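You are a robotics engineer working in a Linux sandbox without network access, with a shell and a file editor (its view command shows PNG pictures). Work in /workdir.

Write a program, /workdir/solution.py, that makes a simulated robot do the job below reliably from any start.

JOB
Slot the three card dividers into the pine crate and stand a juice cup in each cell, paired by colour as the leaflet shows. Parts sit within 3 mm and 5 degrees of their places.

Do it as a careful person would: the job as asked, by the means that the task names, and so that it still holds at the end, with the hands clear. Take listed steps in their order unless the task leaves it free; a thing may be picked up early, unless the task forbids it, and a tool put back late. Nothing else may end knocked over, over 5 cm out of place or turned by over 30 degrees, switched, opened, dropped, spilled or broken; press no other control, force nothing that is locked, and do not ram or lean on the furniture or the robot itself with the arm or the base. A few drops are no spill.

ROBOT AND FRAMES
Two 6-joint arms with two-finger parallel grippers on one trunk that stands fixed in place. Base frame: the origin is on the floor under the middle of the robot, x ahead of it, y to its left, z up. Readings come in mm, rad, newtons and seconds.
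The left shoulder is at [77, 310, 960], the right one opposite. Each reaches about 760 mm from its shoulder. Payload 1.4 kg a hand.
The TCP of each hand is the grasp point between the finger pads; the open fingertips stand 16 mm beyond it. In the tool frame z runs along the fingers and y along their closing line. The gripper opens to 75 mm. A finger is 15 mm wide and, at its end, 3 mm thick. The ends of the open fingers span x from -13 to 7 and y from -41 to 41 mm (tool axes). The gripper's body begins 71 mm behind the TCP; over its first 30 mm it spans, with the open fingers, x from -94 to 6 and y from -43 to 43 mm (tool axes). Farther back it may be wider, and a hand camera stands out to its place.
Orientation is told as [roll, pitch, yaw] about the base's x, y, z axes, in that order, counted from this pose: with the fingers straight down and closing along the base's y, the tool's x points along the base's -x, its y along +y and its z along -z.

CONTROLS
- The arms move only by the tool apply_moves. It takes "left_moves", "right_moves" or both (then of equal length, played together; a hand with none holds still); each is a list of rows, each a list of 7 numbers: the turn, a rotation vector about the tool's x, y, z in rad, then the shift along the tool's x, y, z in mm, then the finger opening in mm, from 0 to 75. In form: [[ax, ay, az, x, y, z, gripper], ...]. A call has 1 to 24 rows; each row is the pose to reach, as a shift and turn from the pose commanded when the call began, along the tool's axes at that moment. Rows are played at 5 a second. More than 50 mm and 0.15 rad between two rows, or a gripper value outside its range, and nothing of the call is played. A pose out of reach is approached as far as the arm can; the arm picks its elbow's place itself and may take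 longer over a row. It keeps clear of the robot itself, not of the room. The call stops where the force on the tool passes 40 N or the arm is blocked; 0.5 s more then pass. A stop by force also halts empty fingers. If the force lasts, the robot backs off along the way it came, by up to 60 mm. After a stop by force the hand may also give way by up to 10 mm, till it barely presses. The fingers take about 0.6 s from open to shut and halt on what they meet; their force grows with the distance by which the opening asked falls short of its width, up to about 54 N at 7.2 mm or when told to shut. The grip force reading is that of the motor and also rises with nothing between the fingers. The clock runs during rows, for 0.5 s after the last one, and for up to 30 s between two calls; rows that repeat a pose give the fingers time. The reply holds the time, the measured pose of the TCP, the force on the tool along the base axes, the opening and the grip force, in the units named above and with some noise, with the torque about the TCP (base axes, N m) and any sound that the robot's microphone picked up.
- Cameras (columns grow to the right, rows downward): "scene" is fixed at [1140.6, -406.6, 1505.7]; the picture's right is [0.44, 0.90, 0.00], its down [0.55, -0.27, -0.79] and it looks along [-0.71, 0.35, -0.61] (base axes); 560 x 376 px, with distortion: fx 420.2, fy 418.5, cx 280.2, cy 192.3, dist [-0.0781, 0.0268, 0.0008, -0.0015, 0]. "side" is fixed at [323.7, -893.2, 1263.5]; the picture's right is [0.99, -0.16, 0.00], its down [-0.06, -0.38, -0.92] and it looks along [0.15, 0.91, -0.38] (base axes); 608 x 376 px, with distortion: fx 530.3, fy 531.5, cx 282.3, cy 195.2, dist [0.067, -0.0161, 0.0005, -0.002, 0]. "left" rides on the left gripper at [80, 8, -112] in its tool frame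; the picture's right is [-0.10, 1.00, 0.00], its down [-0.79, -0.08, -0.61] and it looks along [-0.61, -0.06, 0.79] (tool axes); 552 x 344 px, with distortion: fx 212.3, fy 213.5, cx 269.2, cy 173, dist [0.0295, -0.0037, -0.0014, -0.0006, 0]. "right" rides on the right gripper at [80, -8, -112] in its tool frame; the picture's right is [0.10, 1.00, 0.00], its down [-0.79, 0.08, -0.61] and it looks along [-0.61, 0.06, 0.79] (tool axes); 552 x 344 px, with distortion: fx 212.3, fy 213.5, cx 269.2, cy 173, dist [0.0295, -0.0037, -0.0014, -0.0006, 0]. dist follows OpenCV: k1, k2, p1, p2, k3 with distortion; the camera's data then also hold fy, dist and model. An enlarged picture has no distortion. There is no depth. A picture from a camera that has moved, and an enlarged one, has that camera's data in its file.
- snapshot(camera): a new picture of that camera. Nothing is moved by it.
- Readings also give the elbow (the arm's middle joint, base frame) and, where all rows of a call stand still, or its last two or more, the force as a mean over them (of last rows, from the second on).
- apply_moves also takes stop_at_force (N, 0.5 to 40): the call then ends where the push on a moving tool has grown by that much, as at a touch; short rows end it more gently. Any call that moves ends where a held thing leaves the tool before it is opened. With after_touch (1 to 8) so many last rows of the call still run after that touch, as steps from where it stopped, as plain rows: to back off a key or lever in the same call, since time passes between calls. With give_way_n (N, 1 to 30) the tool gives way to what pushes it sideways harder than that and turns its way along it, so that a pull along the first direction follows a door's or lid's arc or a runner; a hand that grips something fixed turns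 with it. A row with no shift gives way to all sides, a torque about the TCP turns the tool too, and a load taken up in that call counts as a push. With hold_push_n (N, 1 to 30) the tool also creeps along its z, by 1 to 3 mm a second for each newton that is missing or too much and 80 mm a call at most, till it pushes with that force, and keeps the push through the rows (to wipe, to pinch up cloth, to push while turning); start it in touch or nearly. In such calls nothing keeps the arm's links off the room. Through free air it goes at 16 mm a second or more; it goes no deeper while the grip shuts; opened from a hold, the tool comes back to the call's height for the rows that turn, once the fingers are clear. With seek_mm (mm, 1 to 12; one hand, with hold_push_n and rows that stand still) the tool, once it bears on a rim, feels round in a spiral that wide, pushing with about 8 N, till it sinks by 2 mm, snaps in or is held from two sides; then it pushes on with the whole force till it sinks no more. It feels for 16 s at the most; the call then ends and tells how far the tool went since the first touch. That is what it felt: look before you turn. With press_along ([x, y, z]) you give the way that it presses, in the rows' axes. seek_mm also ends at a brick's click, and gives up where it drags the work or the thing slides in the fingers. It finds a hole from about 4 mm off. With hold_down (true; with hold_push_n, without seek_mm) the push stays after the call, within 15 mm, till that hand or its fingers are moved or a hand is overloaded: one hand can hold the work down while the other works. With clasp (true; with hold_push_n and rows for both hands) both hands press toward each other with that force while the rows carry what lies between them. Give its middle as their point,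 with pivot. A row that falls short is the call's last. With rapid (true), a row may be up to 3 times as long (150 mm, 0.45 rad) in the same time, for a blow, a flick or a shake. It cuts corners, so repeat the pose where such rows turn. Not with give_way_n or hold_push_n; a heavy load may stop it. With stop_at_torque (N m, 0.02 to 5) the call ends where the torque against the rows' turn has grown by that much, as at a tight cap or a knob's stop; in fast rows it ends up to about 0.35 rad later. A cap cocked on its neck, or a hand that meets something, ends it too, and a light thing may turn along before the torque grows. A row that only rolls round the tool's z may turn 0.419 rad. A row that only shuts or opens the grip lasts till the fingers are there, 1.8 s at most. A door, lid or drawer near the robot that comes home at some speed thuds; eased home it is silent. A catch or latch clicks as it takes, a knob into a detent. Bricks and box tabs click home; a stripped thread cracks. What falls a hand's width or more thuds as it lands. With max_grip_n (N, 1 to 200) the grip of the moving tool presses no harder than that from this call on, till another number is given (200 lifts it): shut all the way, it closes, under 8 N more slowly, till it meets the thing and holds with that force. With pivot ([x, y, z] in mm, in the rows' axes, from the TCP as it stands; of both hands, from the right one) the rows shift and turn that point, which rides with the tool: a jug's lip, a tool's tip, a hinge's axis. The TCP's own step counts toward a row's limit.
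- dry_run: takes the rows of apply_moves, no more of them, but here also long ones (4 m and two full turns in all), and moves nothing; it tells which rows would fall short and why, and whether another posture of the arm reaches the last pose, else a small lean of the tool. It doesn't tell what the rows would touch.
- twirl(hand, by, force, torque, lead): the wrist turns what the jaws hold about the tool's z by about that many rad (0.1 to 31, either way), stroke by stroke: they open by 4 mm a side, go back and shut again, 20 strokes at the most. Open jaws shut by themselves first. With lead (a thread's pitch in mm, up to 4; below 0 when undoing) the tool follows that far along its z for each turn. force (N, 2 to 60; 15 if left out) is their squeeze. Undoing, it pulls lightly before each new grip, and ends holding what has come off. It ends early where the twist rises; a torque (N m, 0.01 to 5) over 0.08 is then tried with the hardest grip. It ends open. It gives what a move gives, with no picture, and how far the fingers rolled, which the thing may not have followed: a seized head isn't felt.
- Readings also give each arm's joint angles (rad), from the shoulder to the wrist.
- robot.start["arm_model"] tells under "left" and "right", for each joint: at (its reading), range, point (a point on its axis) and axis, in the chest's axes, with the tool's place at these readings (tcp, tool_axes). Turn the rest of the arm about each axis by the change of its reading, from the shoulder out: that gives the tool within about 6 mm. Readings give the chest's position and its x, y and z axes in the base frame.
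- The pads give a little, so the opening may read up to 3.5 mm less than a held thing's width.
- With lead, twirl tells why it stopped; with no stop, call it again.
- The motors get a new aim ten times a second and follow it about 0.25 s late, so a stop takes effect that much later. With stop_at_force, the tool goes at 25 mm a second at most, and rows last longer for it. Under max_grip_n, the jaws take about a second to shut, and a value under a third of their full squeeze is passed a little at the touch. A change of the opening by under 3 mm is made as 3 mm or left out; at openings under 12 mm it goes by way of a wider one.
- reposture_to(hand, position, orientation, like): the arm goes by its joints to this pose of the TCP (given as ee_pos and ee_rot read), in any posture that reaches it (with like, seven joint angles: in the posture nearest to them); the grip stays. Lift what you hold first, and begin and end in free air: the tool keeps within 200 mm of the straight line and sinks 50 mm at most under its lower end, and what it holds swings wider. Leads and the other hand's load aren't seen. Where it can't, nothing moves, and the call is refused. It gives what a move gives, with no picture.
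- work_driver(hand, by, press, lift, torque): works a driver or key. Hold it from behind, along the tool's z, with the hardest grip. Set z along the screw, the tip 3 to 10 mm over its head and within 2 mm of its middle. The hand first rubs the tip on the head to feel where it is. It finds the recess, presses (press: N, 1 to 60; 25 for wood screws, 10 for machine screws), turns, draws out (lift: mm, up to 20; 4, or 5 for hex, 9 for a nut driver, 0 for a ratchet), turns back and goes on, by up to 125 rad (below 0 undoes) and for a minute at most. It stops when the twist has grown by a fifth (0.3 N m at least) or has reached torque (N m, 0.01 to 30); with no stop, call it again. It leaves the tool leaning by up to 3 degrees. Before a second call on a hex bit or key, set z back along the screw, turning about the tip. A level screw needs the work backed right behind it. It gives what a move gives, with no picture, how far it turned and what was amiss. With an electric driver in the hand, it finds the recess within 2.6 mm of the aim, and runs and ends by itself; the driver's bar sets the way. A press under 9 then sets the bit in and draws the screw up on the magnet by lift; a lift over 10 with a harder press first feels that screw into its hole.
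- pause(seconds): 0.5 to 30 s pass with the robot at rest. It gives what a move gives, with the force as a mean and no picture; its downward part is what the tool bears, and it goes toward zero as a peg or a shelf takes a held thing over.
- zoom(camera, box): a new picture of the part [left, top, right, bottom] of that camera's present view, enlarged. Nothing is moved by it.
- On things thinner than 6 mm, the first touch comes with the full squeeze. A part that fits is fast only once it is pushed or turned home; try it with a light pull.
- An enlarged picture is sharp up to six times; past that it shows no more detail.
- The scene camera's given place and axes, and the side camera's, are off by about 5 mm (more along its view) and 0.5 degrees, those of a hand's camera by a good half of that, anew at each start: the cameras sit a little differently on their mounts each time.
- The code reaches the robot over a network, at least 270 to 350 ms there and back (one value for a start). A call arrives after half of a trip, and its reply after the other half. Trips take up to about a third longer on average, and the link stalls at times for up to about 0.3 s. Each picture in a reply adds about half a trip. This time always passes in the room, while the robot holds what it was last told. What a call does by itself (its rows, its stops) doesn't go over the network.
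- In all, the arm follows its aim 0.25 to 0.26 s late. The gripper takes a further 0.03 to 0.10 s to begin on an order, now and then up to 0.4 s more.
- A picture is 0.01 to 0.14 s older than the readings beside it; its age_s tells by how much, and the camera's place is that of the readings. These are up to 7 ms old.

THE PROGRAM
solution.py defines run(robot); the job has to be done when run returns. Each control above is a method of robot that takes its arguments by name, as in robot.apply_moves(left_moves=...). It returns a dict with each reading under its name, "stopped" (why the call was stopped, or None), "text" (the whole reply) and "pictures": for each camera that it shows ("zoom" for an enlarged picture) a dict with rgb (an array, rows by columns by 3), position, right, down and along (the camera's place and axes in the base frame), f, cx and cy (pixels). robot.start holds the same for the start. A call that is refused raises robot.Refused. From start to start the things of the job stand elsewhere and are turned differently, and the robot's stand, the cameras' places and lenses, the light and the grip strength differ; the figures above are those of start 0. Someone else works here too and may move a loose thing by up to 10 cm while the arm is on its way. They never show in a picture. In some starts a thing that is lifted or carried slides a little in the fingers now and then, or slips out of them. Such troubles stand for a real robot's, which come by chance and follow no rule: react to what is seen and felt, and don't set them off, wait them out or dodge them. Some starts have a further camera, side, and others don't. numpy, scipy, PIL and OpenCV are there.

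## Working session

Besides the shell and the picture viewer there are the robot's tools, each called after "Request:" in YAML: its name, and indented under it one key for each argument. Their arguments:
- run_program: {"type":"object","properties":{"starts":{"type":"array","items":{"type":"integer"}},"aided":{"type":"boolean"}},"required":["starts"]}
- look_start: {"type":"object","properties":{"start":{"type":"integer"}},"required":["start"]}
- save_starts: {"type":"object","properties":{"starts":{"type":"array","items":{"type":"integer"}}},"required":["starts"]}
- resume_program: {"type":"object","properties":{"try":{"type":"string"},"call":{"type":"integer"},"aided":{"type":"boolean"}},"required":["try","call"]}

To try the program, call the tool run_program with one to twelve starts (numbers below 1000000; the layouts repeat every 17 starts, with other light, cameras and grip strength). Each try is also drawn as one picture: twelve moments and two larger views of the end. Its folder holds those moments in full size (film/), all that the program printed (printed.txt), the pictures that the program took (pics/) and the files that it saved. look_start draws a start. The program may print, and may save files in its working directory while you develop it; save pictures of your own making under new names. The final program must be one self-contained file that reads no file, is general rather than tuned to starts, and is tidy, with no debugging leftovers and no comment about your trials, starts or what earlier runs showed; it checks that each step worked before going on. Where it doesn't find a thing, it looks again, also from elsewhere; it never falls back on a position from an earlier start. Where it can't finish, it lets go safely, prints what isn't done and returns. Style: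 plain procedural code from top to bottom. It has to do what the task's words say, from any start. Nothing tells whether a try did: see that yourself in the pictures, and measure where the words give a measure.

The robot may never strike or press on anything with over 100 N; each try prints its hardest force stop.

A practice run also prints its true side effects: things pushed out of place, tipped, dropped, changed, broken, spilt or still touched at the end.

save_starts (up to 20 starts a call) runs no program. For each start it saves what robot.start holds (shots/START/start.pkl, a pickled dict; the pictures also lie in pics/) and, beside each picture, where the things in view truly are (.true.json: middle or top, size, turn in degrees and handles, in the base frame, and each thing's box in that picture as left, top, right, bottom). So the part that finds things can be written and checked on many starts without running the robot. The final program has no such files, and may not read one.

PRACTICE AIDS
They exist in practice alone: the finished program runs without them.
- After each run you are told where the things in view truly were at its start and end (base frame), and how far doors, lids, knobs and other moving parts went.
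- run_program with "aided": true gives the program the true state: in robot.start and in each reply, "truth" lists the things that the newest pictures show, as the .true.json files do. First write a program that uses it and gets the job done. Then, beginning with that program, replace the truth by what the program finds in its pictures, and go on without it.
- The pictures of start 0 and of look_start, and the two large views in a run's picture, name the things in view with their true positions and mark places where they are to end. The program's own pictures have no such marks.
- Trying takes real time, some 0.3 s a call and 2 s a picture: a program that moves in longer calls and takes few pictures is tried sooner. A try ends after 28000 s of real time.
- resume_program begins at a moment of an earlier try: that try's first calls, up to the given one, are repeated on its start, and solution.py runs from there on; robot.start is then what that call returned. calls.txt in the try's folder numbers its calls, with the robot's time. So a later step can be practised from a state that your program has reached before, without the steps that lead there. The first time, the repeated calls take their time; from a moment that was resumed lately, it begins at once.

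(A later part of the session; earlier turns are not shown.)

```bash
cd /workdir && sed -n 1,520p solution.py
```

```text
import cv2
import numpy as np
from scipy.ndimage import gaussian_filter1d
from scipy.spatial import ConvexHull
from scipy.spatial.transform import Rotation

RANDOM = np.random.default_rng(1)
UP = np.array([0.0, 0.0, 1.0])
TABLE_Z = 740.0


# ---------------------------------------------------------------- poses (4 x 4, mm)

def turn(vector):
    return Rotation.from_rotvec(np.asarray(vector, float)).as_matrix()


def turn_of(matrix):
    return Rotation.from_matrix(matrix[:3, :3]).as_rotvec()


def pose(position=(0, 0, 0), rotation=np.eye(3)):
    result = np.eye(4)
    result[:3, :3] = rotation
    result[:3, 3] = position
    return result


def shift(x=0.0, y=0.0, z=0.0):
    return pose((x, y, z))


def spin(degrees):
    return pose(rotation=turn(UP * np.radians(degrees)))


def roll(degrees):
    return pose(rotation=turn((np.radians(degrees), 0, 0)))


def on_table(x, y, yaw):
    return shift(x, y, TABLE_Z) @ spin(yaw)


def inverse(frame):
    return pose(-frame[:3, :3].T @ frame[:3, 3], frame[:3, :3].T)


def carry(frame, points):
    return np.asarray(points, float) @ frame[:3, :3].T + frame[:3, 3]


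def yaw_of(frame):
    return np.degrees(np.arctan2(frame[1, 0], frame[0, 0]))


def lean_of(frame):
    return np.degrees(np.arccos(np.clip(frame[2, 2], -1, 1)))


def wrapped(degrees):
    return (degrees + 180) % 360 - 180


def levelled(frame):
    return on_table(frame[0, 3], frame[1, 3], yaw_of(frame))


def nudged(frame, twist):
    return frame @ pose(twist[3:], turn(twist[:3]))


def twist_between(first, second):
    step = inverse(first) @ second
    return np.r_[turn_of(step), step[:3, 3]]


def about(pivot, covariance):
    """The covariance of a body's twist, given that of a frame (the pivot) fixed in the body."""
    adjoint = np.zeros((6, 6))
    adjoint[:3, :3] = adjoint[3:, 3:] = pivot[:3, :3]
    adjoint[3:, :3] = np.cross(pivot[:3, 3], pivot[:3, :3].T).T
    return adjoint @ covariance @ adjoint.T


def doubt(degrees, millimetres, pivot=np.eye(4)):
    return about(pivot, np.diag(np.r_[np.radians(np.ones(3) * degrees), np.ones(3) * millimetres] ** 2))


def tool_pose(position, yaw=0.0, tilt=0.0):
    """Fingers down, heading along yaw (away from the camera), their tips swung ahead by tilt."""
    return pose(position) @ spin(yaw) @ pose(rotation=turn((0, np.radians(180 - tilt), 0)))


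def uprighting(axis):
    """The least turn that brings this axis upright."""
    hinge = np.cross(axis, UP)
    return turn(hinge * np.arctan2(np.linalg.norm(hinge), axis[2]) / max(np.linalg.norm(hinge), 1e-9))


# ---------------------------------------------------------------- shapes of the things

def solid(points):
    return np.unique(np.round(ConvexHull(np.asarray(points, float)).equations, 5), axis=0)


def corners(xs, ys, zs):
    return np.array([(x, y, z) for x in xs for y in ys for z in zs], float)


def ring(points):
    points = np.asarray(points, float)
    return list(zip(points, np.roll(points, -1, axis=0)))


def rectangle(x, y, z):
    return ring([(x, y, z), (-x, y, z), (-x, -y, z), (x, -y, z)])


def circle(radius, z, count=32):
    angles = np.arange(count) * 2 * np.pi / count
    return np.stack([radius * np.cos(angles), radius * np.sin(angles), np.full(count, z)], 1)


def dotted(lines, spacing=8.0):
    dots = [np.linspace(a, b, int(np.linalg.norm(b - a) / spacing) + 1, endpoint=False) for a, b in lines]
    return np.concatenate([np.zeros((0, 3)), *dots])


def shape(lines, solids, **more):
    """Edges that show in pictures, dots along them, and convex solids that hide what is behind."""
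    lines = np.array(lines, float).reshape(-1, 2, 3)
    return dict(lines=lines, dots=dotted(lines), solids=list(solids), **more)


def screen(body):
    """The body as a mere hindrance to the view."""
    return shape([], body["solids"])


def joined(*placed):
    """One rigid shape made of (shape, pose) pairs."""
    lines = [carry(frame, part["lines"]) for part, frame in placed]
    solids = [planes @ inverse(frame) for part, frame in placed for planes in part["solids"]]
    return shape(np.concatenate(lines), solids)


CRATE_X, CRATE_Y, CRATE_TOP, WALL, FLOOR = 109.0, 74.5, 52.0, 7.0, 6.0
PITCH = 69.0
LABEL_X, LABEL_FOOT = 60.0, 13.0
BOARD_X, BOARD_Y, BOARD_TOP = 105.0, 85.0, 6.0
HOLDER_X, HOLDER_TOP, HOLDER_WIDTH = 50.5, 22.0, 16.0
CARD_HEIGHT, LONG_HALF, SHORT_HALF = 62.0, 101.0, 66.5
CUP_RADIUS, CUP_HEIGHT, CUP_MOUTH = 25.6, 88.0, 23.05
CUP_PROFILE = np.array([(23.65, 3.1), (24.25, 15.0), (25.0, 30.0), (26.0, 50.0), (25.85, 70.0),
                        (CUP_RADIUS, CUP_HEIGHT)])


def crate_shape():
    """Origin under the crate's middle, x along it, the label on the -y side."""
    inner_x, inner_y = CRATE_X - WALL, CRATE_Y - WALL
    lines = rectangle(CRATE_X, CRATE_Y, CRATE_TOP) + rectangle(inner_x, inner_y, CRATE_TOP)
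    lines += rectangle(inner_x, inner_y, FLOOR) + rectangle(CRATE_X, CRATE_Y, 0)
    lines.append(((-LABEL_X, -CRATE_Y, LABEL_FOOT), (LABEL_X, -CRATE_Y, LABEL_FOOT)))
    solids = [solid(corners((-CRATE_X, CRATE_X), (-CRATE_Y, CRATE_Y), (0, FLOOR)))]
    for s in (-1, 1):
        solids.append(solid(corners((s * inner_x, s * CRATE_X), (-CRATE_Y, CRATE_Y), (0, CRATE_TOP))))
        solids.append(solid(corners((-CRATE_X, CRATE_X), (s * inner_y, s * CRATE_Y), (0, CRATE_TOP))))
        fold = (s * LABEL_X, -CRATE_Y, CRATE_TOP)
        lines += [(fold, (s * LABEL_X, -inner_y, CRATE_TOP)), (fold, (s * LABEL_X, -CRATE_Y, LABEL_FOOT))]
        for y in (-CRATE_Y, CRATE_Y):
            lines.append(((s * CRATE_X, y, 0), (s * CRATE_X, y, CRATE_TOP)))
    ribs = []
    for s in (-1, 1):
        side = [(2.0 * s, FLOOR), (2.0 * s, 45.3), (4.45 * s, 50.5), (7.2 * s, 50.5), (7.2 * s, FLOOR)]
        face, back = ([(u, depth, z) for u, z in side] for depth in (5.0, 0.0))
        ribs.append((shape(ring(face) + [(face[2], back[2]), (face[3], back[3]), (back[2], back[3])],
                           [solid(face + back)]), np.eye(4)))
    groove = joined(*ribs)
    places = [shift(s * inner_x) @ spin(90 * s) for s in (-1, 1)]
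    places += [shift(s * PITCH / 2, t * inner_y) @ spin(90 + 90 * t) for s in (-1, 1) for t in (-1, 1)]
    return joined((shape(lines, solids), np.eye(4)), *[(groove, place) for place in places])


def card_shape(half, slots, slots_up):
    """Origin in the middle of the foot edge, x along the card."""
    bevel, gap, mouth, throat, depth = 2.5, 2.1, 4.6, 4.5, 31.0
    edge = [(-half, bevel), (-half + bevel, 0)]
    for x in slots:
        edge += [(x - mouth, 0), (x - gap, throat), (x - gap, depth),
                 (x + gap, depth), (x + gap, throat), (x + mouth, 0)]
    edge += [(half - bevel, 0), (half, bevel), (half, CARD_HEIGHT - bevel), (half - bevel, CARD_HEIGHT),
             (-half + bevel, CARD_HEIGHT), (-half, CARD_HEIGHT - bevel)]
    if slots_up:
        edge = [(x, CARD_HEIGHT - z) for x, z in edge]
    front, back = ([(x, y, z) for x, z in edge] for y in (-1.5, 1.5))
    limits = [-half] + [x + s * gap for x in slots for s in (-1, 1)] + [half]
    spine = (0, CARD_HEIGHT - depth) if slots_up else (depth, CARD_HEIGHT)
    solids = [solid([p for p in front + back if low <= p[0] <= high])
              for low, high in zip(limits[::2], limits[1::2])]
    solids.append(solid(corners((-half + bevel, half - bevel), (-1.5, 1.5), spine)))
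    return shape(ring(front) + ring(back) + list(zip(front, back)), solids, half=half)


def cup_shape():
    """Origin in the middle of the foot. The edges that show depend on the eye: see lines_seen."""
    lines = ring(circle(CUP_RADIUS, CUP_HEIGHT)) + ring(circle(CUP_PROFILE[0, 0], 0))
    return shape(lines, [solid(np.concatenate([circle(r, z, 16) for r, z in CUP_PROFILE[[0, 3, 5]]]))], round=True)


def board_shape():
    """The dividers' board with its holders. Origin under its middle, x along the cards."""
    lines = rectangle(BOARD_X, BOARD_Y, BOARD_TOP)
    parts = [(shape(lines, [solid(corners((-BOARD_X, BOARD_X), (-BOARD_Y, BOARD_Y), (0, BOARD_TOP)))]), np.eye(4))]
    holder = shape(rectangle(8, 3, HOLDER_TOP), [solid(corners((-8, 8), (-3, 3), (BOARD_TOP, HOLDER_TOP)))])
    places = [shift(x, y + s) for x in (-HOLDER_X, HOLDER_X) for y in (-60, 0, 60) for s in (-5, 5)]
    return joined(*parts, *[(holder, place) for place in places])


def gripper_hulls(opening):
    """Generous hulls of the two fingers and the gripper's body, in the tool frame."""
    hulls = [corners((-97, 6), (-46, 46), (-130, -65))]
    for s in (-1, 1):
        inner = s * max(opening / 2 - 2, 0.3)
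        hulls.append(np.r_[corners((-14, 8), (inner, inner + 7 * s), (17,)),
                           corners((-75, 6), (inner, inner + 29 * s), (-64,))])
    return hulls


def hand_solids(opening):
    """The whole hand, with its wrist, its camera and the camera's bracket."""
    wrist = corners((-85, 5), (-42, 42), (-260, -130))
    camera = np.r_[corners((62, 104), (-30, 30), (-140, -94)), corners((0,), (-22, 22), (-135, -95))]
    return [solid(hull) for hull in gripper_hulls(opening) + [wrist, camera]]


CRATE = crate_shape()
LONG_CARD = card_shape(LONG_HALF, (-PITCH / 2, PITCH / 2), True)
SHORT_CARD = card_shape(SHORT_HALF, (0.0,), False)
CUP = cup_shape()
BOARD = board_shape()


# ---------------------------------------------------------------- pictures

def make_view(picture):
    """An undistorted picture with its camera; 'free' marks the pixels that show the room."""
    focal = np.array([picture["f"], picture.get("fy", picture["f"])], float)
    centre = np.array([picture["cx"], picture["cy"]], float) - 0.5
    rgb = np.ascontiguousarray(picture["rgb"])
    free = np.ones(rgb.shape[:2], np.uint8)
    if picture.get("dist") is not None:
        lens = np.array([[focal[0], 0, centre[0]], [0, focal[1], centre[1]], [0, 0, 1]])
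        grid = cv2.initUndistortRectifyMap(lens, np.array(picture["dist"], float), None, lens,
                                           rgb.shape[1::-1], cv2.CV_32FC1)
        rgb = cv2.remap(rgb, *grid, cv2.INTER_CUBIC, borderMode=cv2.BORDER_REPLICATE)
        free = cv2.remap(free, *grid, cv2.INTER_NEAREST)
    free = cv2.erode(free, np.ones((7, 7), np.uint8), borderValue=0)
    axes = Rotation.from_matrix(np.array([picture["right"], picture["down"], picture["along"]]).T)
    return dict(rgb=rgb, focal=focal, centre=centre, pose=pose(picture["position"], axes.as_matrix()),
                log=cv2.GaussianBlur(np.log(rgb.astype(np.float32) + 20), (0, 0), 0.7),
                inside=free > 0, free=free > 0, own=[])


def pixels(view, in_camera):
    return in_camera[..., :2] / np.maximum(in_camera[..., 2:], 1.0) * view["focal"] + view["centre"]


def pixels_of(view, points):
    return pixels(view, carry(inverse(view["pose"]), points))


def look_up(image, spots, layer=None):
    column = np.clip(np.rint(spots[..., 0]), 0, image.shape[-1] - 1).astype(int)
    row = np.clip(np.rint(spots[..., 1]), 0, image.shape[-2] - 1).astype(int)
    return image[row, column] if layer is None else image[layer, row, column]


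def block_out(view, hulls):
    """Notes things that ride with the camera; the hulls are given in the view's frame."""
    covered = np.zeros(view["free"].shape, np.uint8)
    for hull in hulls:
        in_camera = carry(inverse(view["pose"]), hull)
        view["own"].append(solid(in_camera))
        spots = np.clip(pixels(view, in_camera), -20000, 20000).astype(np.int32)
        cv2.fillConvexPoly(covered, cv2.convexHull(spots), 1)
    view["free"] = view["free"] & (covered == 0)


def hidden(points, solids, slack=0.25, graze=0.018):
    """Which points (camera frame) lie behind one of the convex solids (camera frame),
    or are seen past it by less than the grazing angle."""
    planes = np.concatenate(solids)
    starts = np.cumsum([0] + [len(s) for s in solids[:-1]])
    berth = graze * np.linalg.norm(points, axis=1)
    rate = planes[:, :3] @ points.T + berth
    crossing = (berth - planes[:, 3:] - slack) / np.where(np.abs(rate) < 1e-9, 1e-9, rate)
    enters = np.maximum.reduceat(np.where(rate < 0, crossing, 0), starts)
    leaves = np.minimum.reduceat(np.where(rate >= 0, crossing, 1), starts)
    return (enters < leaves).any(0)


def lines_seen(body, eye):
    """The body's edges. A cup shows its mouth, its far lip, its near foot and two flanks."""
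    if not body.get("round"):
        return body["lines"]
    radius, height = CUP_PROFILE.T
    away = max(np.hypot(eye[0], eye[1]), 1.0)
    angle = np.arccos(np.clip((radius + np.gradient(radius, height) * (eye[2] - height)) / away, -1, 1))
    curves = [circle(CUP_MOUTH, CUP_HEIGHT)[np.arange(33) % 32], circle(CUP_RADIUS, CUP_HEIGHT)[8:25],
              circle(radius[0], height[0])[np.arange(-7, 8)]]
    curves += [np.stack([radius * np.cos(angle), s * radius * np.sin(angle), height], 1) for s in (-1, 1)]
    lines = np.concatenate([np.stack([curve[:-1], curve[1:]], 1) for curve in curves])
    return carry(spin(np.degrees(np.arctan2(eye[1], eye[0]))), lines)


def outline(view, body, frame, others=(), spacing=10.0):
    """Points along the body's edges that the view shows, with each one's stretch of edge."""
    to_camera = inverse(view["pose"]) @ frame
    lines = lines_seen(body, inverse(to_camera)[:3, 3])
    ends = pixels(view, carry(to_camera, lines))
    lengths = np.linalg.norm(ends[:, 1] - ends[:, 0], axis=1)
    counts = np.clip(lengths / min(spacing, 1 + lengths.sum() / 50) + 0.7, 0, 80).astype(int)
    line = np.repeat(np.arange(len(lines)), counts)
    index = np.arange(len(line)) - np.repeat(np.cumsum(counts) - counts, counts)
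    stretch = (lines[line, 1] - lines[line, 0]) / counts[line, None]
    points = lines[line, 0] + stretch * (index[:, None] + 0.5)
    in_camera = carry(to_camera, points)
    keep = (in_camera[:, 2] > 20) & look_up(view["inside"], pixels(view, in_camera))
    solids = list(view["own"])
    for other, place in [(body, frame), *others]:
        from_camera = inverse(place) @ view["pose"]
        solids += [planes @ from_camera for planes in other["solids"]]
    keep[keep] = ~hidden(in_camera[keep], solids)
    return points[keep], stretch[keep]


def edge_geometry(view, frame, points, stretch):
    """Pixel, stretch in pixels, normal, and the normal motion per unit of the body's twist."""
    to_camera = inverse(view["pose"]) @ frame
    in_camera = carry(to_camera, points)
    spots = pixels(view, in_camera)
    along = pixels(view, carry(to_camera, points + stretch / 2)) \
        - pixels(view, carry(to_camera, points - stretch / 2))
    normal = along[:, ::-1] * (1, -1) / np.maximum(np.linalg.norm(along, axis=1, keepdims=True), 1e-6)
    scaled = normal * view["focal"] / in_camera[:, 2:]
    slope = np.c_[scaled, -(scaled * in_camera[:, :2]).sum(1) / in_camera[:, 2]] @ to_camera[:3, :3]
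    return spots, along, normal, np.c_[np.cross(points, slope), slope]


def crispness(fine, broad):
    """How far a colour gradient stands out from its smooth surroundings, from 0 to 1."""
    size = np.sqrt((fine * fine).sum(-1)) + 1e-6
    excess = np.maximum(size - 0.8 * np.maximum((broad * fine).sum(-1), 0) / size, 0)
    return excess / (excess + 0.03), excess


def nearest_edges(view, spots, along, normal, reach):
    """Distance along each normal to the likeliest edge, and that edge's strength."""
    steps = np.arange(-np.ceil(reach) - 6, np.ceil(reach) + 6.1, 0.5)
    grid = spots[:, None, None] + normal[:, None, None] * steps[None, :, None, None] \
        + along[:, None, None] * np.linspace(-0.36, 0.36, 5)[None, None, :, None]
    grid = grid.astype(np.float32).reshape(len(spots), -1, 2)
    profile = cv2.remap(view["log"], grid[..., 0], grid[..., 1], cv2.INTER_LINEAR,
                        borderMode=cv2.BORDER_REPLICATE).reshape(len(spots), len(steps), 5, 3).mean(2)
    fine = gaussian_filter1d(profile, 1.0, axis=1, order=1) * 2
    strength, size = crispness(fine, gaussian_filter1d(fine, 6.0, axis=1))
    peak = (size >= np.roll(size, 1, 1)) & (size > np.roll(size, -1, 1)) & (np.abs(steps) <= reach + 0.5)
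    merit = peak * strength * np.exp(-0.5 * (steps / (0.7 * reach)) ** 2)
    best = np.clip(merit.argmax(1), 1, len(steps) - 2)
    rows = np.arange(len(spots))
    before, at, after = (size[rows, best + k] for k in (-1, 0, 1))
    fraction = np.clip((before - after) / np.minimum(2 * (before - 2 * at + after), -1e-9), -0.5, 0.5)
    return steps[best] + fraction / 2, strength[rows, best] * peak[rows, best]


def refine(views, body, frame, expected, spread, others=(), reaches=(3.0, 2.0, 1.5, 1.0)):
    """Lays the body's edges on the pictures' edges. Gives the pose, its covariance,
    the match from 0 to 1 and the number of edge points in view."""
    stiffness = np.linalg.inv(spread)
    finest = min(view["focal"][0] for view in views)
    for reach in reaches:
        found = []
        for view in views:
            points, stretch = outline(view, body, frame, others)
            if len(points):
                spots, along, normal, slopes = edge_geometry(view, frame, points, stretch)
                scale = reach * (view["focal"][0] / finest) ** 0.7
                offset, strength = nearest_edges(view, spots, along, normal, scale)
                found.append(np.c_[slopes, offset, strength, np.full(len(points), scale)])
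        if not found:
            return dict(pose=expected, spread=spread, match=0.0, count=0)
        found = np.concatenate(found)
        slopes, (offset, strength, scale) = found[:, :6], found[:, 6:].T
        pull = stiffness @ twist_between(frame, expected)
        twist = np.zeros(6)
        for _ in range(5):
            weight = strength ** 2 / (1 + ((offset - slopes @ twist) / (0.45 * scale)) ** 2) ** 2
            twist = np.linalg.solve(slopes.T * weight @ slopes + stiffness, slopes.T * weight @ offset + pull)
        frame = nudged(frame, twist)
    match = np.mean(strength * np.exp(-0.5 * ((offset - slopes @ twist) / 0.8) ** 2))
    return dict(pose=frame, spread=np.linalg.inv(slopes.T * weight @ slopes + stiffness),
                match=match, count=len(found))


DIRECTIONS = 12


def edge_maps(view, blur):
    """For each edge direction, how near a crisp edge lies to each pixel, less what is usual there."""
    if "edges" not in view:
        across_x = cv2.Sobel(view["log"], cv2.CV_32F, 1, 0, ksize=1) / 2
        across_y = cv2.Sobel(view["log"], cv2.CV_32F, 0, 1, ksize=1) / 2
        x, y = np.meshgrid(np.arange(-5, 6), np.arange(-5, 6))
        view["edges"] = {0: []}
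        for angle in np.arange(DIRECTIONS) * np.pi / DIRECTIONS:
            c, s = float(np.cos(angle)), float(np.sin(angle))
            kernel = np.exp(-0.5 * ((c * x + s * y) / 0.5) ** 2 - 0.5 * ((c * y - s * x) / 2.8) ** 2)
            fine = cv2.filter2D(c * across_x + s * across_y, -1, (kernel / kernel.sum()).astype(np.float32))
            view["edges"][0].append(crispness(fine, cv2.GaussianBlur(fine, (0, 0), 2.5))[0] * view["free"])
    if blur not in view["edges"]:
        free = view["free"].astype(np.float32)
        share = cv2.blur(free, (31, 31)) + 1e-3
        layers = [cv2.GaussianBlur(layer, (0, 0), blur) for layer in view["edges"][0]]
        view["edges"][blur] = np.array([(layer - cv2.blur(layer, (31, 31)) / share) * free for layer in layers]) \
            * max(1.0, blur) ** 0.7
    return view["edges"][blur]


def spots_under(view, frame, twists, points):
    """Pixels of the body's points for each of many twists of its pose."""
    to_camera = inverse(view["pose"]) @ frame
    turns = (to_camera[:3, :3] @ turn(twists[:, :3])).astype(np.float32)
    places = carry(to_camera, twists[:, 3:]).astype(np.float32)
    return pixels(view, points.astype(np.float32) @ turns.transpose(0, 2, 1) + places[:, None])


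def locate(views, body, expected, spread, others=(), patches=()):
    """Searches round the expected pose, from broad to fine, and refines the best candidates.
    Patches are (points, map, weight): parts of the body that should lie where a map of the first view is high."""
    samples, slopes = [], np.zeros((0, 6))
    for view in views:
        points, stretch = outline(view, body, expected, others, 8.0)
        chosen = RANDOM.permutation(len(points))[:260 // len(views)]
        if len(chosen):
            _, _, normal, slope = edge_geometry(view, expected, points[chosen], stretch[chosen])
            layer = np.rint(np.arctan2(normal[:, 1], normal[:, 0]) / np.pi * DIRECTIONS).astype(int) % DIRECTIONS
            samples.append((view, points[chosen], layer))
            slopes = np.r_[slopes, slope]
    if len(slopes) < 12:
        return dict(pose=expected, spread=spread, match=0.0, count=0, colour=0.0)
    stiffness, motion = np.linalg.inv(spread), slopes.T @ slopes / len(slopes)

    def colour(twists):
        total = np.zeros(len(twists))
        for patch, values, weight in patches:
            total += weight * look_up(values, spots_under(views[0], expected, twists, patch)).mean(1)
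        return total

    def colour_and_prior(twists):
        return colour(twists) - 0.003 * ((twists @ stiffness) * twists).sum(1)

    def merit(twists, blur):
        edges = sum(look_up(edge_maps(view, blur), spots_under(view, expected, twists, points), layer).sum(1)
                    for view, points, layer in samples)
        return edges / len(slopes) + colour_and_prior(twists)

    def scatter(covariance, count):
        return RANDOM.standard_normal((count, 6)) @ np.linalg.cholesky(covariance).T

    wide = np.sqrt(np.trace(motion @ spread)) > 6
    twists = np.r_[np.zeros((1, 6)), scatter(spread * 1.4, 8000 if wide else 1500)]
    values = merit(twists, 3.0 if wide else 1.6)
    stages = ((160, 3.0, 3.0), (120, 2.2, 1.6), (80, 1.5, 1.6)) if wide else ()
    for keep, step, blur in stages + ((50, 1.2, 1.6), (40, 0.9, 0.8), (24, 0.6, 0.8)):
        twists = twists[np.argsort(-values)[:keep]]
        for _ in range(2):
            steps = scatter(np.linalg.inv(motion * 4 / step ** 2 + stiffness * 4), keep * 20).reshape(keep, 20, 6)
            steps[:, 0] = 0
            brood = twists[:, None] + steps
            values = merit(brood.reshape(-1, 6), blur).reshape(keep, 20)
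            twists, values = brood[np.arange(keep), values.argmax(1)], values.max(1)
    distinct = []
    for twist in twists[np.argsort(-values)]:
        if len(distinct) < 4 and all((twist - t) @ motion @ (twist - t) > 1.5 ** 2 for t in distinct):
            distinct.append(twist)
    results = [refine(views, body, nudged(expected, twist), expected, spread, others, (2.5, 1.8, 1.3, 1.0))
               for twist in distinct]
    twists = np.array([twist_between(expected, fit["pose"]) for fit in results])
    best = int(np.argmax(colour_and_prior(twists) + [fit["match"] for fit in results]))
    return dict(results[best], colour=colour(twists)[best])


# ---------------------------------------------------------------- arms

FINGERS_DOWN = np.diag([-1.0, 1.0, -1.0])
CLEAR_Z = 885.0
LIGHT_PUSH = 5.0


def reading(reply, name):
    rotation = Rotation.from_euler("xyz", reply[name + "_ee_rot"]).as_matrix()
    return pose(reply[name + "_ee_pos"], rotation @ FINGERS_DOWN)


def make_arm(robot, name):
    """read: the pose that the motors tell. slant and lift: what the pictures add to it.
    load: what is held, with its pose in the tool frame as 'grip'. had: where the load last was."""
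    read = reading(robot.start, name)
    camera = make_view(robot.start["pictures"].get(name) or robot.snapshot(camera=name)["pictures"][name])
    side = 1 if name == "left" else -1
    return dict(robot=robot, name=name, side=side, base=np.array([60.0, 300.0 * side, 960.0]), read=read,
                slant=np.eye(3), lift=0.0, jaws=75.0, opening=robot.start[name + "_opening"], force=np.zeros(3),
                load=None, had=None, camera=camera, mount=inverse(read) @ camera["pose"])


def bearing_of(arm, frame):
    away = frame[:3, 3] - arm["base"]
    return np.degrees(np.arctan2(away[1], away[0]))
```

```bash
cd /workdir && sed -n 520,1010p solution.py
```

```text
def slant_at(arm, frame):
    outward = spin(bearing_of(arm, frame))[:3, :3]
    return outward @ arm["slant"] @ outward.T


def tool_of(arm):
    read = arm["read"]
    return pose(read[:3, 3] + UP * arm["lift"], slant_at(arm, read) @ read[:3, :3])


def as_read(arm, tool):
    return pose(tool[:3, 3] - UP * arm["lift"], slant_at(arm, tool).T @ tool[:3, :3])


def level_by(arm, view, frame, height):
    """Corrects the arm's readings and the view by a thing known to stand level at this height.
    Gives the thing's corrected pose."""
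    before, read = tool_of(arm), arm["read"]
    raw = read @ inverse(before) @ frame
    upright, outward = uprighting(raw[:3, 2]), spin(bearing_of(arm, read))[:3, :3]
    arm["slant"] = outward.T @ upright @ outward
    arm["lift"] = height - read[2, 3] - (upright @ (raw[:3, 3] - read[:3, 3]))[2]
    change = tool_of(arm) @ inverse(before)
    view["pose"] = change @ view["pose"]
    return change @ frame


def reach_left(arm, tool):
    """How far, in about mm, this pose lies within the arm's reach and its joints' ranges."""
    tool = as_read(arm, tool)
    wrist = carry(tool, (-44.0, 0.0, -166.3)) - arm["base"]
    outward = np.r_[wrist[:2], 0] / np.hypot(*wrist[:2])
    sideways = np.array([-outward[1], outward[0], 0.0])
    swing = tool[:3, 2] @ sideways
    link = (tool[:3, 2] - swing * sideways) / np.sqrt(max(1 - swing ** 2, 1e-6))
    joint = wrist - 74.0 * link
    out, up = joint @ outward - 20.0, joint[2]
    span = np.hypot(out, up)
    forearm = np.arctan2(out, up) + np.arccos(np.clip((span ** 2 + 252.2 ** 2 - 264.0 ** 2) / (504.4 * span), -1, 1))
    pitch = np.arctan2(link @ outward, link[2]) % (2 * np.pi) - forearm - 0.24
    twist = np.arccos(np.clip(-tool[:3, 0] @ np.cross(link, sideways), -1, 1))
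    return min(504.0 - span, out - 110.0, 300 * (1.46 - abs(pitch)), 300 * (1.94 - twist), 300 * (0.9 - abs(swing)))


def within_reach(arm, tool):
    """The pose, drawn toward the shoulder as far as the arm needs."""
    inward = spin(bearing_of(arm, tool))[:3, 0] * -6.0
    for _ in range(25):
        nearer = pose(inward) @ tool
        if reach_left(arm, tool) >= 0 or reach_left(arm, nearer) < reach_left(arm, tool) + 1:
            break
        tool = nearer
    return tool


def holds(arm):
    load = arm["load"]
    return load is not None and not load["gone"] and load["least"] < arm["opening"] < load["most"]


def play(arm, aims, rest, **options):
    """Runs through these poses, counted from where the arm now rests. Tells whether nothing stopped it."""
    name, start, aims = arm["name"], arm["read"], list(aims) + [aims[-1]] * rest
    for first in range(0, len(aims), 24):
        part = aims[first:first + 24]
        rows = [[*map(float, twist_between(start, aim)), float(arm["jaws"])] for aim in part]
        reply = arm["robot"].apply_moves(**{name + "_moves": rows}, **options)
        arm["read"], arm["opening"] = reading(reply, name), reply[name + "_opening"]
        arm["force"], start = np.array(reply[name + "_wrist_force"]), part[-1]
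        slipped = arm["load"] is not None and "left the tool" in (reply["stopped"] or "")
        if slipped or holds(arm):
            arm["had"], arm["load"]["gone"] = tool_of(arm) @ arm["load"]["grip"], slipped
        if reply["stopped"]:
            return False
    return True


def eased(start, end, stride):
    """A straight line with a slow beginning and a slow end."""
    twist = twist_between(start, end)
    count = int(np.ceil(1.5 * max(np.linalg.norm(twist[3:]) / stride, np.linalg.norm(twist[:3]) / 0.12, 0.1)))
    shares = (np.arange(count) + 1) / count
    return [nudged(start, twist * share * share * (3 - 2 * share)) for share in shares]


def move(arm, *goals, stride=36.0, rest=2):
    """Takes the tool through these poses along straight lines."""
    aims = [arm["read"]]
    for goal in goals:
        aims += eased(aims[-1], as_read(arm, goal), stride)
    return play(arm, aims[1:], rest)


def home_in(arm, goal, tolerance=1.0):
    """Small steps through free air, till the tool rests at the goal in spite of the joints' friction."""
    for _ in range(9):
        miss = twist_between(tool_of(arm), goal)
        size = np.linalg.norm(miss * (100, 100, 100, 1, 1, 1))
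        if size < tolerance:
            break
        if not move(arm, nudged(tool_of(arm), miss * (1.0 if size > 5 else 0.6)), stride=12.0, rest=1):
            return False
    return True


def sink(arm, goal, stride=5.0, up=UP):
    """Straight down to the goal in steps, steering back to the line. Where something bars the way,
    it takes the push off again and fails."""
    lag, pushes = 0.0, []
    for _ in range(int(np.ceil(max((tool_of(arm) - goal)[:3, 3] @ up - 1, 0) / stride))):
        start = tool_of(arm)
        height = (start - goal)[:3, 3] @ up
        drop = min(stride, height)
        steered = nudged(start, 0.6 * twist_between(start, pose(up * height) @ goal))
        if not move(arm, pose(up * -drop) @ steered, stride=6.0, rest=1):
            return False
        lag = 0.8 * lag + (tool_of(arm) - start)[:3, 3] @ up + drop
        pushes.append(arm["force"] @ up)
        if lag > stride + 3.5 or pushes[-1] > np.median(pushes[:3]) + 10:
            move(arm, pose(up * max(lag, 3.0)) @ tool_of(arm), stride=6.0)
            return False
    return True


def touch_down(arm, rows):
    """Lets the fingertips go on along their length, for the time of so many rows, till they rest lightly."""
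    return play(arm, [arm["read"]], rows - 1, hold_push_n=LIGHT_PUSH)


def heading_of(tool):
    return wrapped(np.degrees(np.arctan2(tool[1, 1], tool[0, 1])) - 90)


def go(arm, goal, clear=CLEAR_Z):
    """Up to the clear height, over to the goal and down. The wrist turns the way that it can."""
    start = tool_of(arm)
    up, over = (within_reach(arm, shift(z=max(clear - end[2, 3], 0)) @ end) for end in (start, goal))
    stops = [up] if start[2, 3] < clear - 8 else []
    swing = heading_of(over) - heading_of(up)
    if abs(swing) > 120:
        middle = pose((up[:3, 3] + over[:3, 3]) / 2) @ spin(swing / 2) @ pose(rotation=up[:3, :3])
        stops.append(within_reach(arm, middle))
    return move(arm, *stops, over) and move(arm, goal, stride=24.0)


def set_jaws(arm, opening, **options):
    arm["jaws"] = opening
    return play(arm, [arm["read"]], 2, **options)


def own_hulls(arm):
    return [carry(tool_of(arm), hull) for hull in gripper_hulls(arm["opening"])]


def zoom_box(arm, points, margin):
    """The part of the hand camera's picture that shows these points, with a margin in pixels."""
    camera = dict(arm["camera"], pose=tool_of(arm) @ arm["mount"], own=[])
    block_out(camera, own_hulls(arm))
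    size = np.array(camera["rgb"].shape[1::-1], float)
    spots = pixels_of(camera, points)
    spots = spots[look_up(camera["free"], spots)]
    if len(spots) < 3:
        return None
    low, high = spots.min(0) - margin, spots.max(0) + margin
    half = size * np.clip(np.max((high - low) / size), 0.2, 0.8) / 2
    middle = np.clip((low + high) / 2, half, size - half)
    return [int(v) for v in np.r_[middle - half, middle + half]]


def take_view(arm, points=None, margin=8.0):
    """A picture from the hand, enlarged round the points if there are any."""
    robot, name = arm["robot"], arm["name"]
    box = None if points is None else zoom_box(arm, points, margin)
    if box is None:
        view = make_view(robot.snapshot(camera=name)["pictures"][name])
    else:
        view = make_view(robot.zoom(camera=name, box=box)["pictures"]["zoom"])
    arm["read"] = view["pose"] @ inverse(arm["mount"])
    view["pose"] = tool_of(arm) @ arm["mount"]
    block_out(view, own_hulls(arm))
    return view


# ---------------------------------------------------------------- finding things anywhere on the table

COLOURS = ("teal", "yellow", "orange")
GOOD_MATCH, FAIR_MATCH = 0.52, 0.40


def ramp(values, low, high):
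    return np.clip((values - low) / (high - low), 0, 1)


def colour_maps(view):
    """How well each pixel fits each colour, with the light's cast taken from the table's wood."""
    if "colours" not in view:
        smooth = cv2.GaussianBlur(view["rgb"].astype(np.float32) / 255, (0, 0), 0.7)
        hue, saturation, value = cv2.split(cv2.cvtColor(smooth, cv2.COLOR_RGB2HSV))
        wood = view["free"] & (hue > 22) & (hue < 52) & (saturation > 0.25) & (saturation < 0.68) & (value > 0.4)
        wood[wood.shape[0] * 2 // 3:] = False
        light = 0.8
        if wood.mean() > 0.03:
            typical = np.median(smooth[wood], axis=0)
            cast = (np.array([1.0, 0.79, 0.48]) * typical[0] / typical) ** (1.0, 0.8, 0.4)
            smooth, light = smooth * cast.astype(np.float32), typical[0]
            hue, saturation, value = cv2.split(cv2.cvtColor(smooth, cv2.COLOR_RGB2HSV))
        hue = wrapped(hue - 60) + 60
        vivid = ramp(saturation, 0.5, 0.68) * ramp(value, 0.06, 0.12)
        maps = dict(red=ramp(hue, -25, -15) * ramp(hue, 26, 16) * ramp(saturation, 0.4, 0.55),
                    orange=ramp(hue, 6, 11) * ramp(hue, 29, 24) * vivid,
                    yellow=ramp(hue, 39, 43) * ramp(hue, 68, 60) * vivid,
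                    teal=ramp(hue, 85, 120) * ramp(hue, 215, 200) * ramp(saturation, 0.15, 0.35),
                    grey=ramp(saturation, 0.55, 0.38),
                    dark=ramp(saturation, 0.66, 0.5) * ramp(value / light, 0.8, 0.62))
        view["colours"] = {name: (values * view["free"]).astype(np.float32) for name, values in maps.items()}
        view["colours"]["bright"] = (ramp(value / light, 0.55, 0.75) * view["free"]).astype(np.float32)
    return view["colours"]


def crate_patches(view):
    red = colour_maps(view)["red"]
    across = np.linspace(-54, 54, 9)
    label = np.r_[corners(across, (-CRATE_Y,), (19, 46)), corners(across, (-CRATE_Y + 3.5,), (CRATE_TOP,))]
    beside = np.r_[corners((-85, -70, 70, 85), (-CRATE_Y,), (30, 48)), corners(across, (-50,), (CRATE_TOP,)),
                   corners(across, (-CRATE_Y - 10,), (0,))]
    return [(label, red, 0.3), (beside, red, -0.3)]


def rack_patches(view):
    maps = colour_maps(view)
    inside = np.r_[corners(np.linspace(-97, 97, 9), (-78, -68), (BOARD_TOP,)),
                   corners((-97, -82, 82, 97), np.linspace(-50, 20, 5), (BOARD_TOP,))]
    outside = np.r_[corners(np.linspace(-97, 97, 7), (-101,), (0,)),
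                    corners((-118, 118), np.linspace(-80, 30, 5), (0,))]
    return [(inside, maps["dark"], 0.3), (outside, maps["dark"], -0.2), (outside, maps["bright"], 0.1)]


def cup_patches(view, colour=None, bearing=0.0):
    """For a cup that the camera sees at this bearing, counted from the cup's x axis."""
    maps = colour_maps(view)
    paint = maps[colour] if colour else np.max([maps[name] for name in COLOURS], axis=0)
    near = [point for z in (70, 77, 84) for point in circle(CUP_RADIUS, z, 18) if point[0] < -5]
    mouth = np.r_[circle(17, CUP_HEIGHT, 10), circle(8, CUP_HEIGHT, 5)]
    return [(carry(spin(bearing), near), paint, 0.2), (circle(CUP_RADIUS - 1.3, CUP_HEIGHT, 20), paint, 0.1),
            (mouth, maps["grey"], 0.15), (mouth, paint, -0.15)]


def patches_of(view, thing, frame):
    if "colour" not in thing:
        return thing["patches"](view) if "patches" in thing else ()
    eye = carry(inverse(frame), view["pose"][:3, 3])
    return cup_patches(view, thing["colour"], np.degrees(np.arctan2(-eye[1], -eye[0])))


def scan(view, patches, places, height, count, spacing):
    """The places (x, y, yaw) at which the patches fit the picture best."""
    twists = np.zeros((len(places), 6))
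    twists[:, 2], twists[:, 3:5] = np.radians(places[:, 2]), places[:, :2]
    merit = np.zeros(len(places))
    for first in range(0, len(places), 20000):
        part = slice(first, first + 20000)
        for points, values, weight in patches:
            spots = spots_under(view, shift(z=height), twists[part], points)
            merit[part] += weight * look_up(values, spots).mean(1)
    best = []
    while len(best) < count and merit.max() > 0.1:
        x, y, yaw = places[merit.argmax()]
        best.append(shift(x, y, height) @ spin(yaw))
        merit[np.hypot(places[:, 0] - x, places[:, 1] - y) < spacing] = 0
    return best


def table_grid(step, yaws):
    return corners(np.arange(170, 800, step), np.arange(-700, 760, step), yaws)


def sighting_doubt(view, frame, point, yaw):
    """The doubt in a pose when only the direction to one point of the thing is well known."""
    ray = np.asarray(point) - carry(inverse(frame), view["pose"][:3, 3])
    away = np.linalg.norm(ray)
    along_ray = pose(point, uprighting(ray / away).T)
    return doubt((3, 3, yaw), 0.1, pose(point)) + doubt(0.1, (4, 4, 0.05 * away), along_ray)


def stands_level(view, frame, height):
    """Whether a fitted pose can be that of a thing on the table, given how far the readings may be off."""
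    away = np.linalg.norm(frame[:3, 3] - view["pose"][:3, 3])
    return lean_of(frame) < 11 and abs(frame[2, 3] - height) < 18 + 0.11 * away


def spot_flat_thing(view, thing, body):
    """The best fit of the crate or the dividers' board anywhere in the picture, or None."""
    patches = thing["patches"](view)
    fits = [locate([view], body, frame, sighting_doubt(view, frame, thing["mark"], 6), (), patches)
            for frame in scan(view, patches, table_grid(8.0, np.arange(-162, -17, 8)), TABLE_Z, 3, 60)]
    fits = [fit for fit in fits if stands_level(view, fit["pose"], TABLE_Z) and fit["count"] > 25]
    return max(fits, key=lambda fit: fit["match"] + fit["colour"], default=None)


def spot_cups(view):
    """The upright cups in the picture."""
    places, height = table_grid(4.0, (0,)), TABLE_Z + BOARD_TOP
    places[:, 2] = np.degrees(np.arctan2(places[:, 1] - view["pose"][1, 3], places[:, 0] - view["pose"][0, 3]))
    cups = []
    for frame in scan(view, cup_patches(view), places, height, 12, 42):
        near = pixels_of(view, carry(frame, cup_patches(view)[0][0]))
        colour = max(COLOURS, key=lambda name: look_up(colour_maps(view)[name], near).mean())
        fit = locate([view], CUP, frame, sighting_doubt(view, frame, (0, 0, CUP_HEIGHT), 0.1),
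                     [(CUP, cup["pose"]) for cup in cups], cup_patches(view, colour))
        rim, merit = carry(fit["pose"], (0, 0, CUP_HEIGHT)), fit["match"] + 3 * fit["colour"]
        if fit["match"] > FAIR_MATCH and merit > 1.28 and stands_level(view, fit["pose"], height) \
                and all(np.linalg.norm(cup["pose"][:2, 3] - rim[:2]) > 40 for cup in cups):
            cups.append(dict(name=colour + " cup", colour=colour, body=CUP, pose=shift(rim[0], rim[1], height),
                             merit=merit, seen={}))
    return sorted(cups, key=lambda cup: -cup["merit"])


# ---------------------------------------------------------------- keeping track of the things

RACK_PLACES = [shift(0, y, BOARD_TOP) for y in (60.0, 0.0, -60.0)]
CARDS = [LONG_CARD, SHORT_CARD, SHORT_CARD]
LOOKOUTS = 5


def apart(first, second):
    return np.linalg.norm(first[:2, 3] - second[:2, 3])


def covers(thing, frame, margin=0.0):
    return (np.abs(carry(inverse(thing["pose"]), frame[:3, 3])[:2]) - margin < thing["half"]).all()


def rack_shape(cards):
    return joined((BOARD, np.eye(4)), *[(card["body"], card["slot"]) for card in cards if card["slot"] is not None])


def make_job(robot):
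    """'seen' holds, for each arm, where it last saw a thing and how the arm then stood.
    A divider either stands in a slot of the board, or has fallen near a known pose."""
    cards = [dict(body=body, slot=slot, fallen=None, wanted=5.0, missed=False)
             for body, slot in zip(CARDS, RACK_PLACES)]
    crate = dict(name="crate", body=CRATE, pose=None, patches=crate_patches, mark=(0, -CRATE_Y, 40),
                 half=(CRATE_X, CRATE_Y), handle=WALL, levels=(0, FLOOR, 25, CRATE_TOP, FLOOR + CARD_HEIGHT), seen={})
    rack = dict(name="dividers' board", body=rack_shape(cards), pose=None, patches=rack_patches,
                mark=(0, -40, BOARD_TOP), half=(BOARD_X, BOARD_Y), handle=HOLDER_WIDTH,
                levels=(0, BOARD_TOP, BOARD_TOP, HOLDER_TOP), seen={})
    return dict(left=make_arm(robot, "left"), right=make_arm(robot, "right"), crate=crate, rack=rack, cards=cards,
                cups=[], cups_at=None, cards_in=[], cups_in={}, recoils={colour: [np.zeros(2)] for colour in COLOURS})


def expectation(arm, thing):
    """Where this arm should see the thing, and what share of the full doubt goes with that."""
    frame, then = thing["seen"].get(arm["name"], (None, None))
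    if frame is None or apart(frame, thing["pose"]) > 45:
        return thing["pose"], 1.0
    moved = twist_between(then, arm["read"])
    return frame, min(1.0, 0.15 + np.linalg.norm(moved[3:]) / 200 + np.linalg.norm(moved[:3]))


def posture_doubt(arm, frame, share):
    pivot = pose(carry(inverse(frame), tool_of(arm)[:3, 3]))
    return (doubt(3, 7, pivot) + doubt((0.1, 0.1, 3), (6, 6, 0.1))) * share ** 2


def best_fit(views, body, expected, spreads, others=(), patches=()):
    """Tries ever wider doubts till the fit is good."""
    best = None
    for spread in spreads:
        fit = locate(views, body, expected, spread, others, patches)
        if best is None or fit["match"] > best["match"] + 0.04:
            best = fit
        if best["match"] > GOOD_MATCH:
            break
    return best


def sight(arm, thing, riders=(), zoom_on=None):
    """Looks at a thing and updates its pose. Unless it is marked as loose, it stands level on the table.
    Riders are shapes near it, with poses in its frame, that hinder the view.
    Gives the view, or None if the thing isn't there."""
    frame, share = expectation(arm, thing)
    body = dict(joined((thing["body"], np.eye(4)), *[(screen(rider), place) for rider, place in riders]),
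                round="colour" in thing)
    dots = thing["body"]["dots"] if zoom_on is None else zoom_on
    view = take_view(arm, carry(frame, dots), 8 + 20 * share)
    spreads = [posture_doubt(arm, frame, s) for s in ((share, 1.2) if share < 0.8 else (1.0, 1.6))]
    fit = best_fit([view], body, frame, spreads, (), patches_of(view, thing, frame))
    if fit["match"] < GOOD_MATCH and "mark" in thing:
        anywhere = spot_flat_thing(view, thing, body)
        if anywhere and anywhere["match"] > fit["match"] + 0.06:
            fit = anywhere
    if fit["match"] < FAIR_MATCH or fit["count"] < 25 \
            or not ("loose" in thing or stands_level(view, fit["pose"], frame[2, 3])):
        return None
    thing["pose"] = fit["pose"] if "loose" in thing else level_by(arm, view, fit["pose"], frame[2, 3])
    thing["seen"][arm["name"]] = (thing["pose"], arm["read"])
    return view


def lookouts(arm):
    """High poses from which a hand's camera overlooks the table."""
    side = arm["side"]
    first = (265, 290, 1050, 0, 16) if side > 0 else (265, -230, 1050, 0, 22)
    more = [(300, 260 * side, 1030, -30 * side, 18), (290, 370 * side, 1030, 15 * side, 15),
            (370, 330 * side, 1000, -15 * side, 20), (300, 200 * side, 1020, -45 * side, 5)]
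    return [tool_pose((x, y, z), heading, tilt) for x, y, z, heading, tilt in [first] + more]


def look_out(arm, index=0):
    arm["jaws"] = 75.0
    goal = lookouts(arm)[index]
    if np.linalg.norm(twist_between(tool_of(arm), goal) * (200, 200, 200, 1, 1, 1)) > 30:
        go(arm, goal, 960.0)


def find(thing, arms):
    """Searches the table for the crate or the dividers' board, from one lookout after another."""
    for index in range(LOOKOUTS):
        for arm in arms:
            look_out(arm, index)
            fit = spot_flat_thing(take_view(arm), thing, thing["body"])
            if fit:
                thing["pose"] = levelled(fit["pose"])
                thing["seen"] = {arm["name"]: (thing["pose"], np.eye(4))}
                if sight(arm, thing):
                    return
    raise RuntimeError("the %s was not found" % thing["name"])


def cups_wanted(job, colour):
    return 2 - sum(cell[0] == colour for cell in job["cups_in"])


def note_cups(job, found):
    """Adds newly seen cups outside the crate; they replace older sightings."""
    found = [cup for cup in found if not covers(job["crate"], cup["pose"], CUP_RADIUS - 4)]
    older = [cup for cup in job["cups"] if all(apart(cup["pose"], new["pose"]) > 45 for new in found)]
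    job["cups"] = [cup for colour in COLOURS
                   for cup in [c for c in found + older if c["colour"] == colour][:cups_wanted(job, colour)]]


def find_cups(job, index=0):
    """Looks for the cups in a whole picture, and then in an enlarged one."""
    arm = job["right"]
    look_out(arm, index)
    note_cups(job, spot_cups(take_view(arm)))
    if job["cups"]:
        job["cups_at"] = np.median([cup["pose"][:3, 3] for cup in job["cups"]], axis=0)
    if job["cups_at"] is not None:
        around = corners(np.linspace(-150, 190, 9), np.linspace(-170, 170, 9), (0, CUP_HEIGHT))
        note_cups(job, spot_cups(take_view(arm, job["cups_at"] + around)))


# ---------------------------------------------------------------- taking hold, and sliding things nearer

PINCH_OPENING, PINCH_FORCE = 32.0, 20.0
WORK_SPOT = (340.0, 0.0, -90.0)


def dots_around(job, skip):
    things = [job["crate"], job["rack"], *job["cups"]]
    dots = [carry(thing["pose"], thing["body"]["dots"]) for thing in things if thing is not skip]
    dots += [carry(job["crate"]["pose"] @ place, CUP["dots"]) for place in job["cups_in"].values()]
    return np.concatenate(dots)


def room_round(tool, opening, dots):
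    """How far, at least, the hand stays from these dots."""
    dots = carry(inverse(tool), dots)
    return min((dots @ planes[:, :3].T + planes[:, 3]).max(1).min() for planes in hand_solids(opening))


def ease_of(arm, tools, opening, dots):
    """A mark for a way to take hold: 15 where reach and room are ample, below 0 where one is lacking."""
    reach = min(reach_left(arm, tool) for tool in tools)
    if reach < -40:
        return reach
    return min(15.0, reach / 2, *[room_round(tool, opening, dots) for tool in tools])


def floor_room(job, thing, route):
    """How far the thing's footprint stays from the other things' while it slides along the route."""
    dots = [carry(cup["pose"], circle(62, 0, 16)) for cup in job["cups"]]
    dots += [carry(other["pose"], dotted(rectangle(*other["half"], 0)))
             for other in (job["crate"], job["rack"]) if other is not thing]
    dots, stops = np.concatenate(dots), [thing["pose"]]
    for stop in route:
        stops += eased(stops[-1], stop, 30.0)
    return [(np.abs(carry(inverse(stop), dots)[:, :2]) - thing["half"]).max(1).min() for stop in stops]
```

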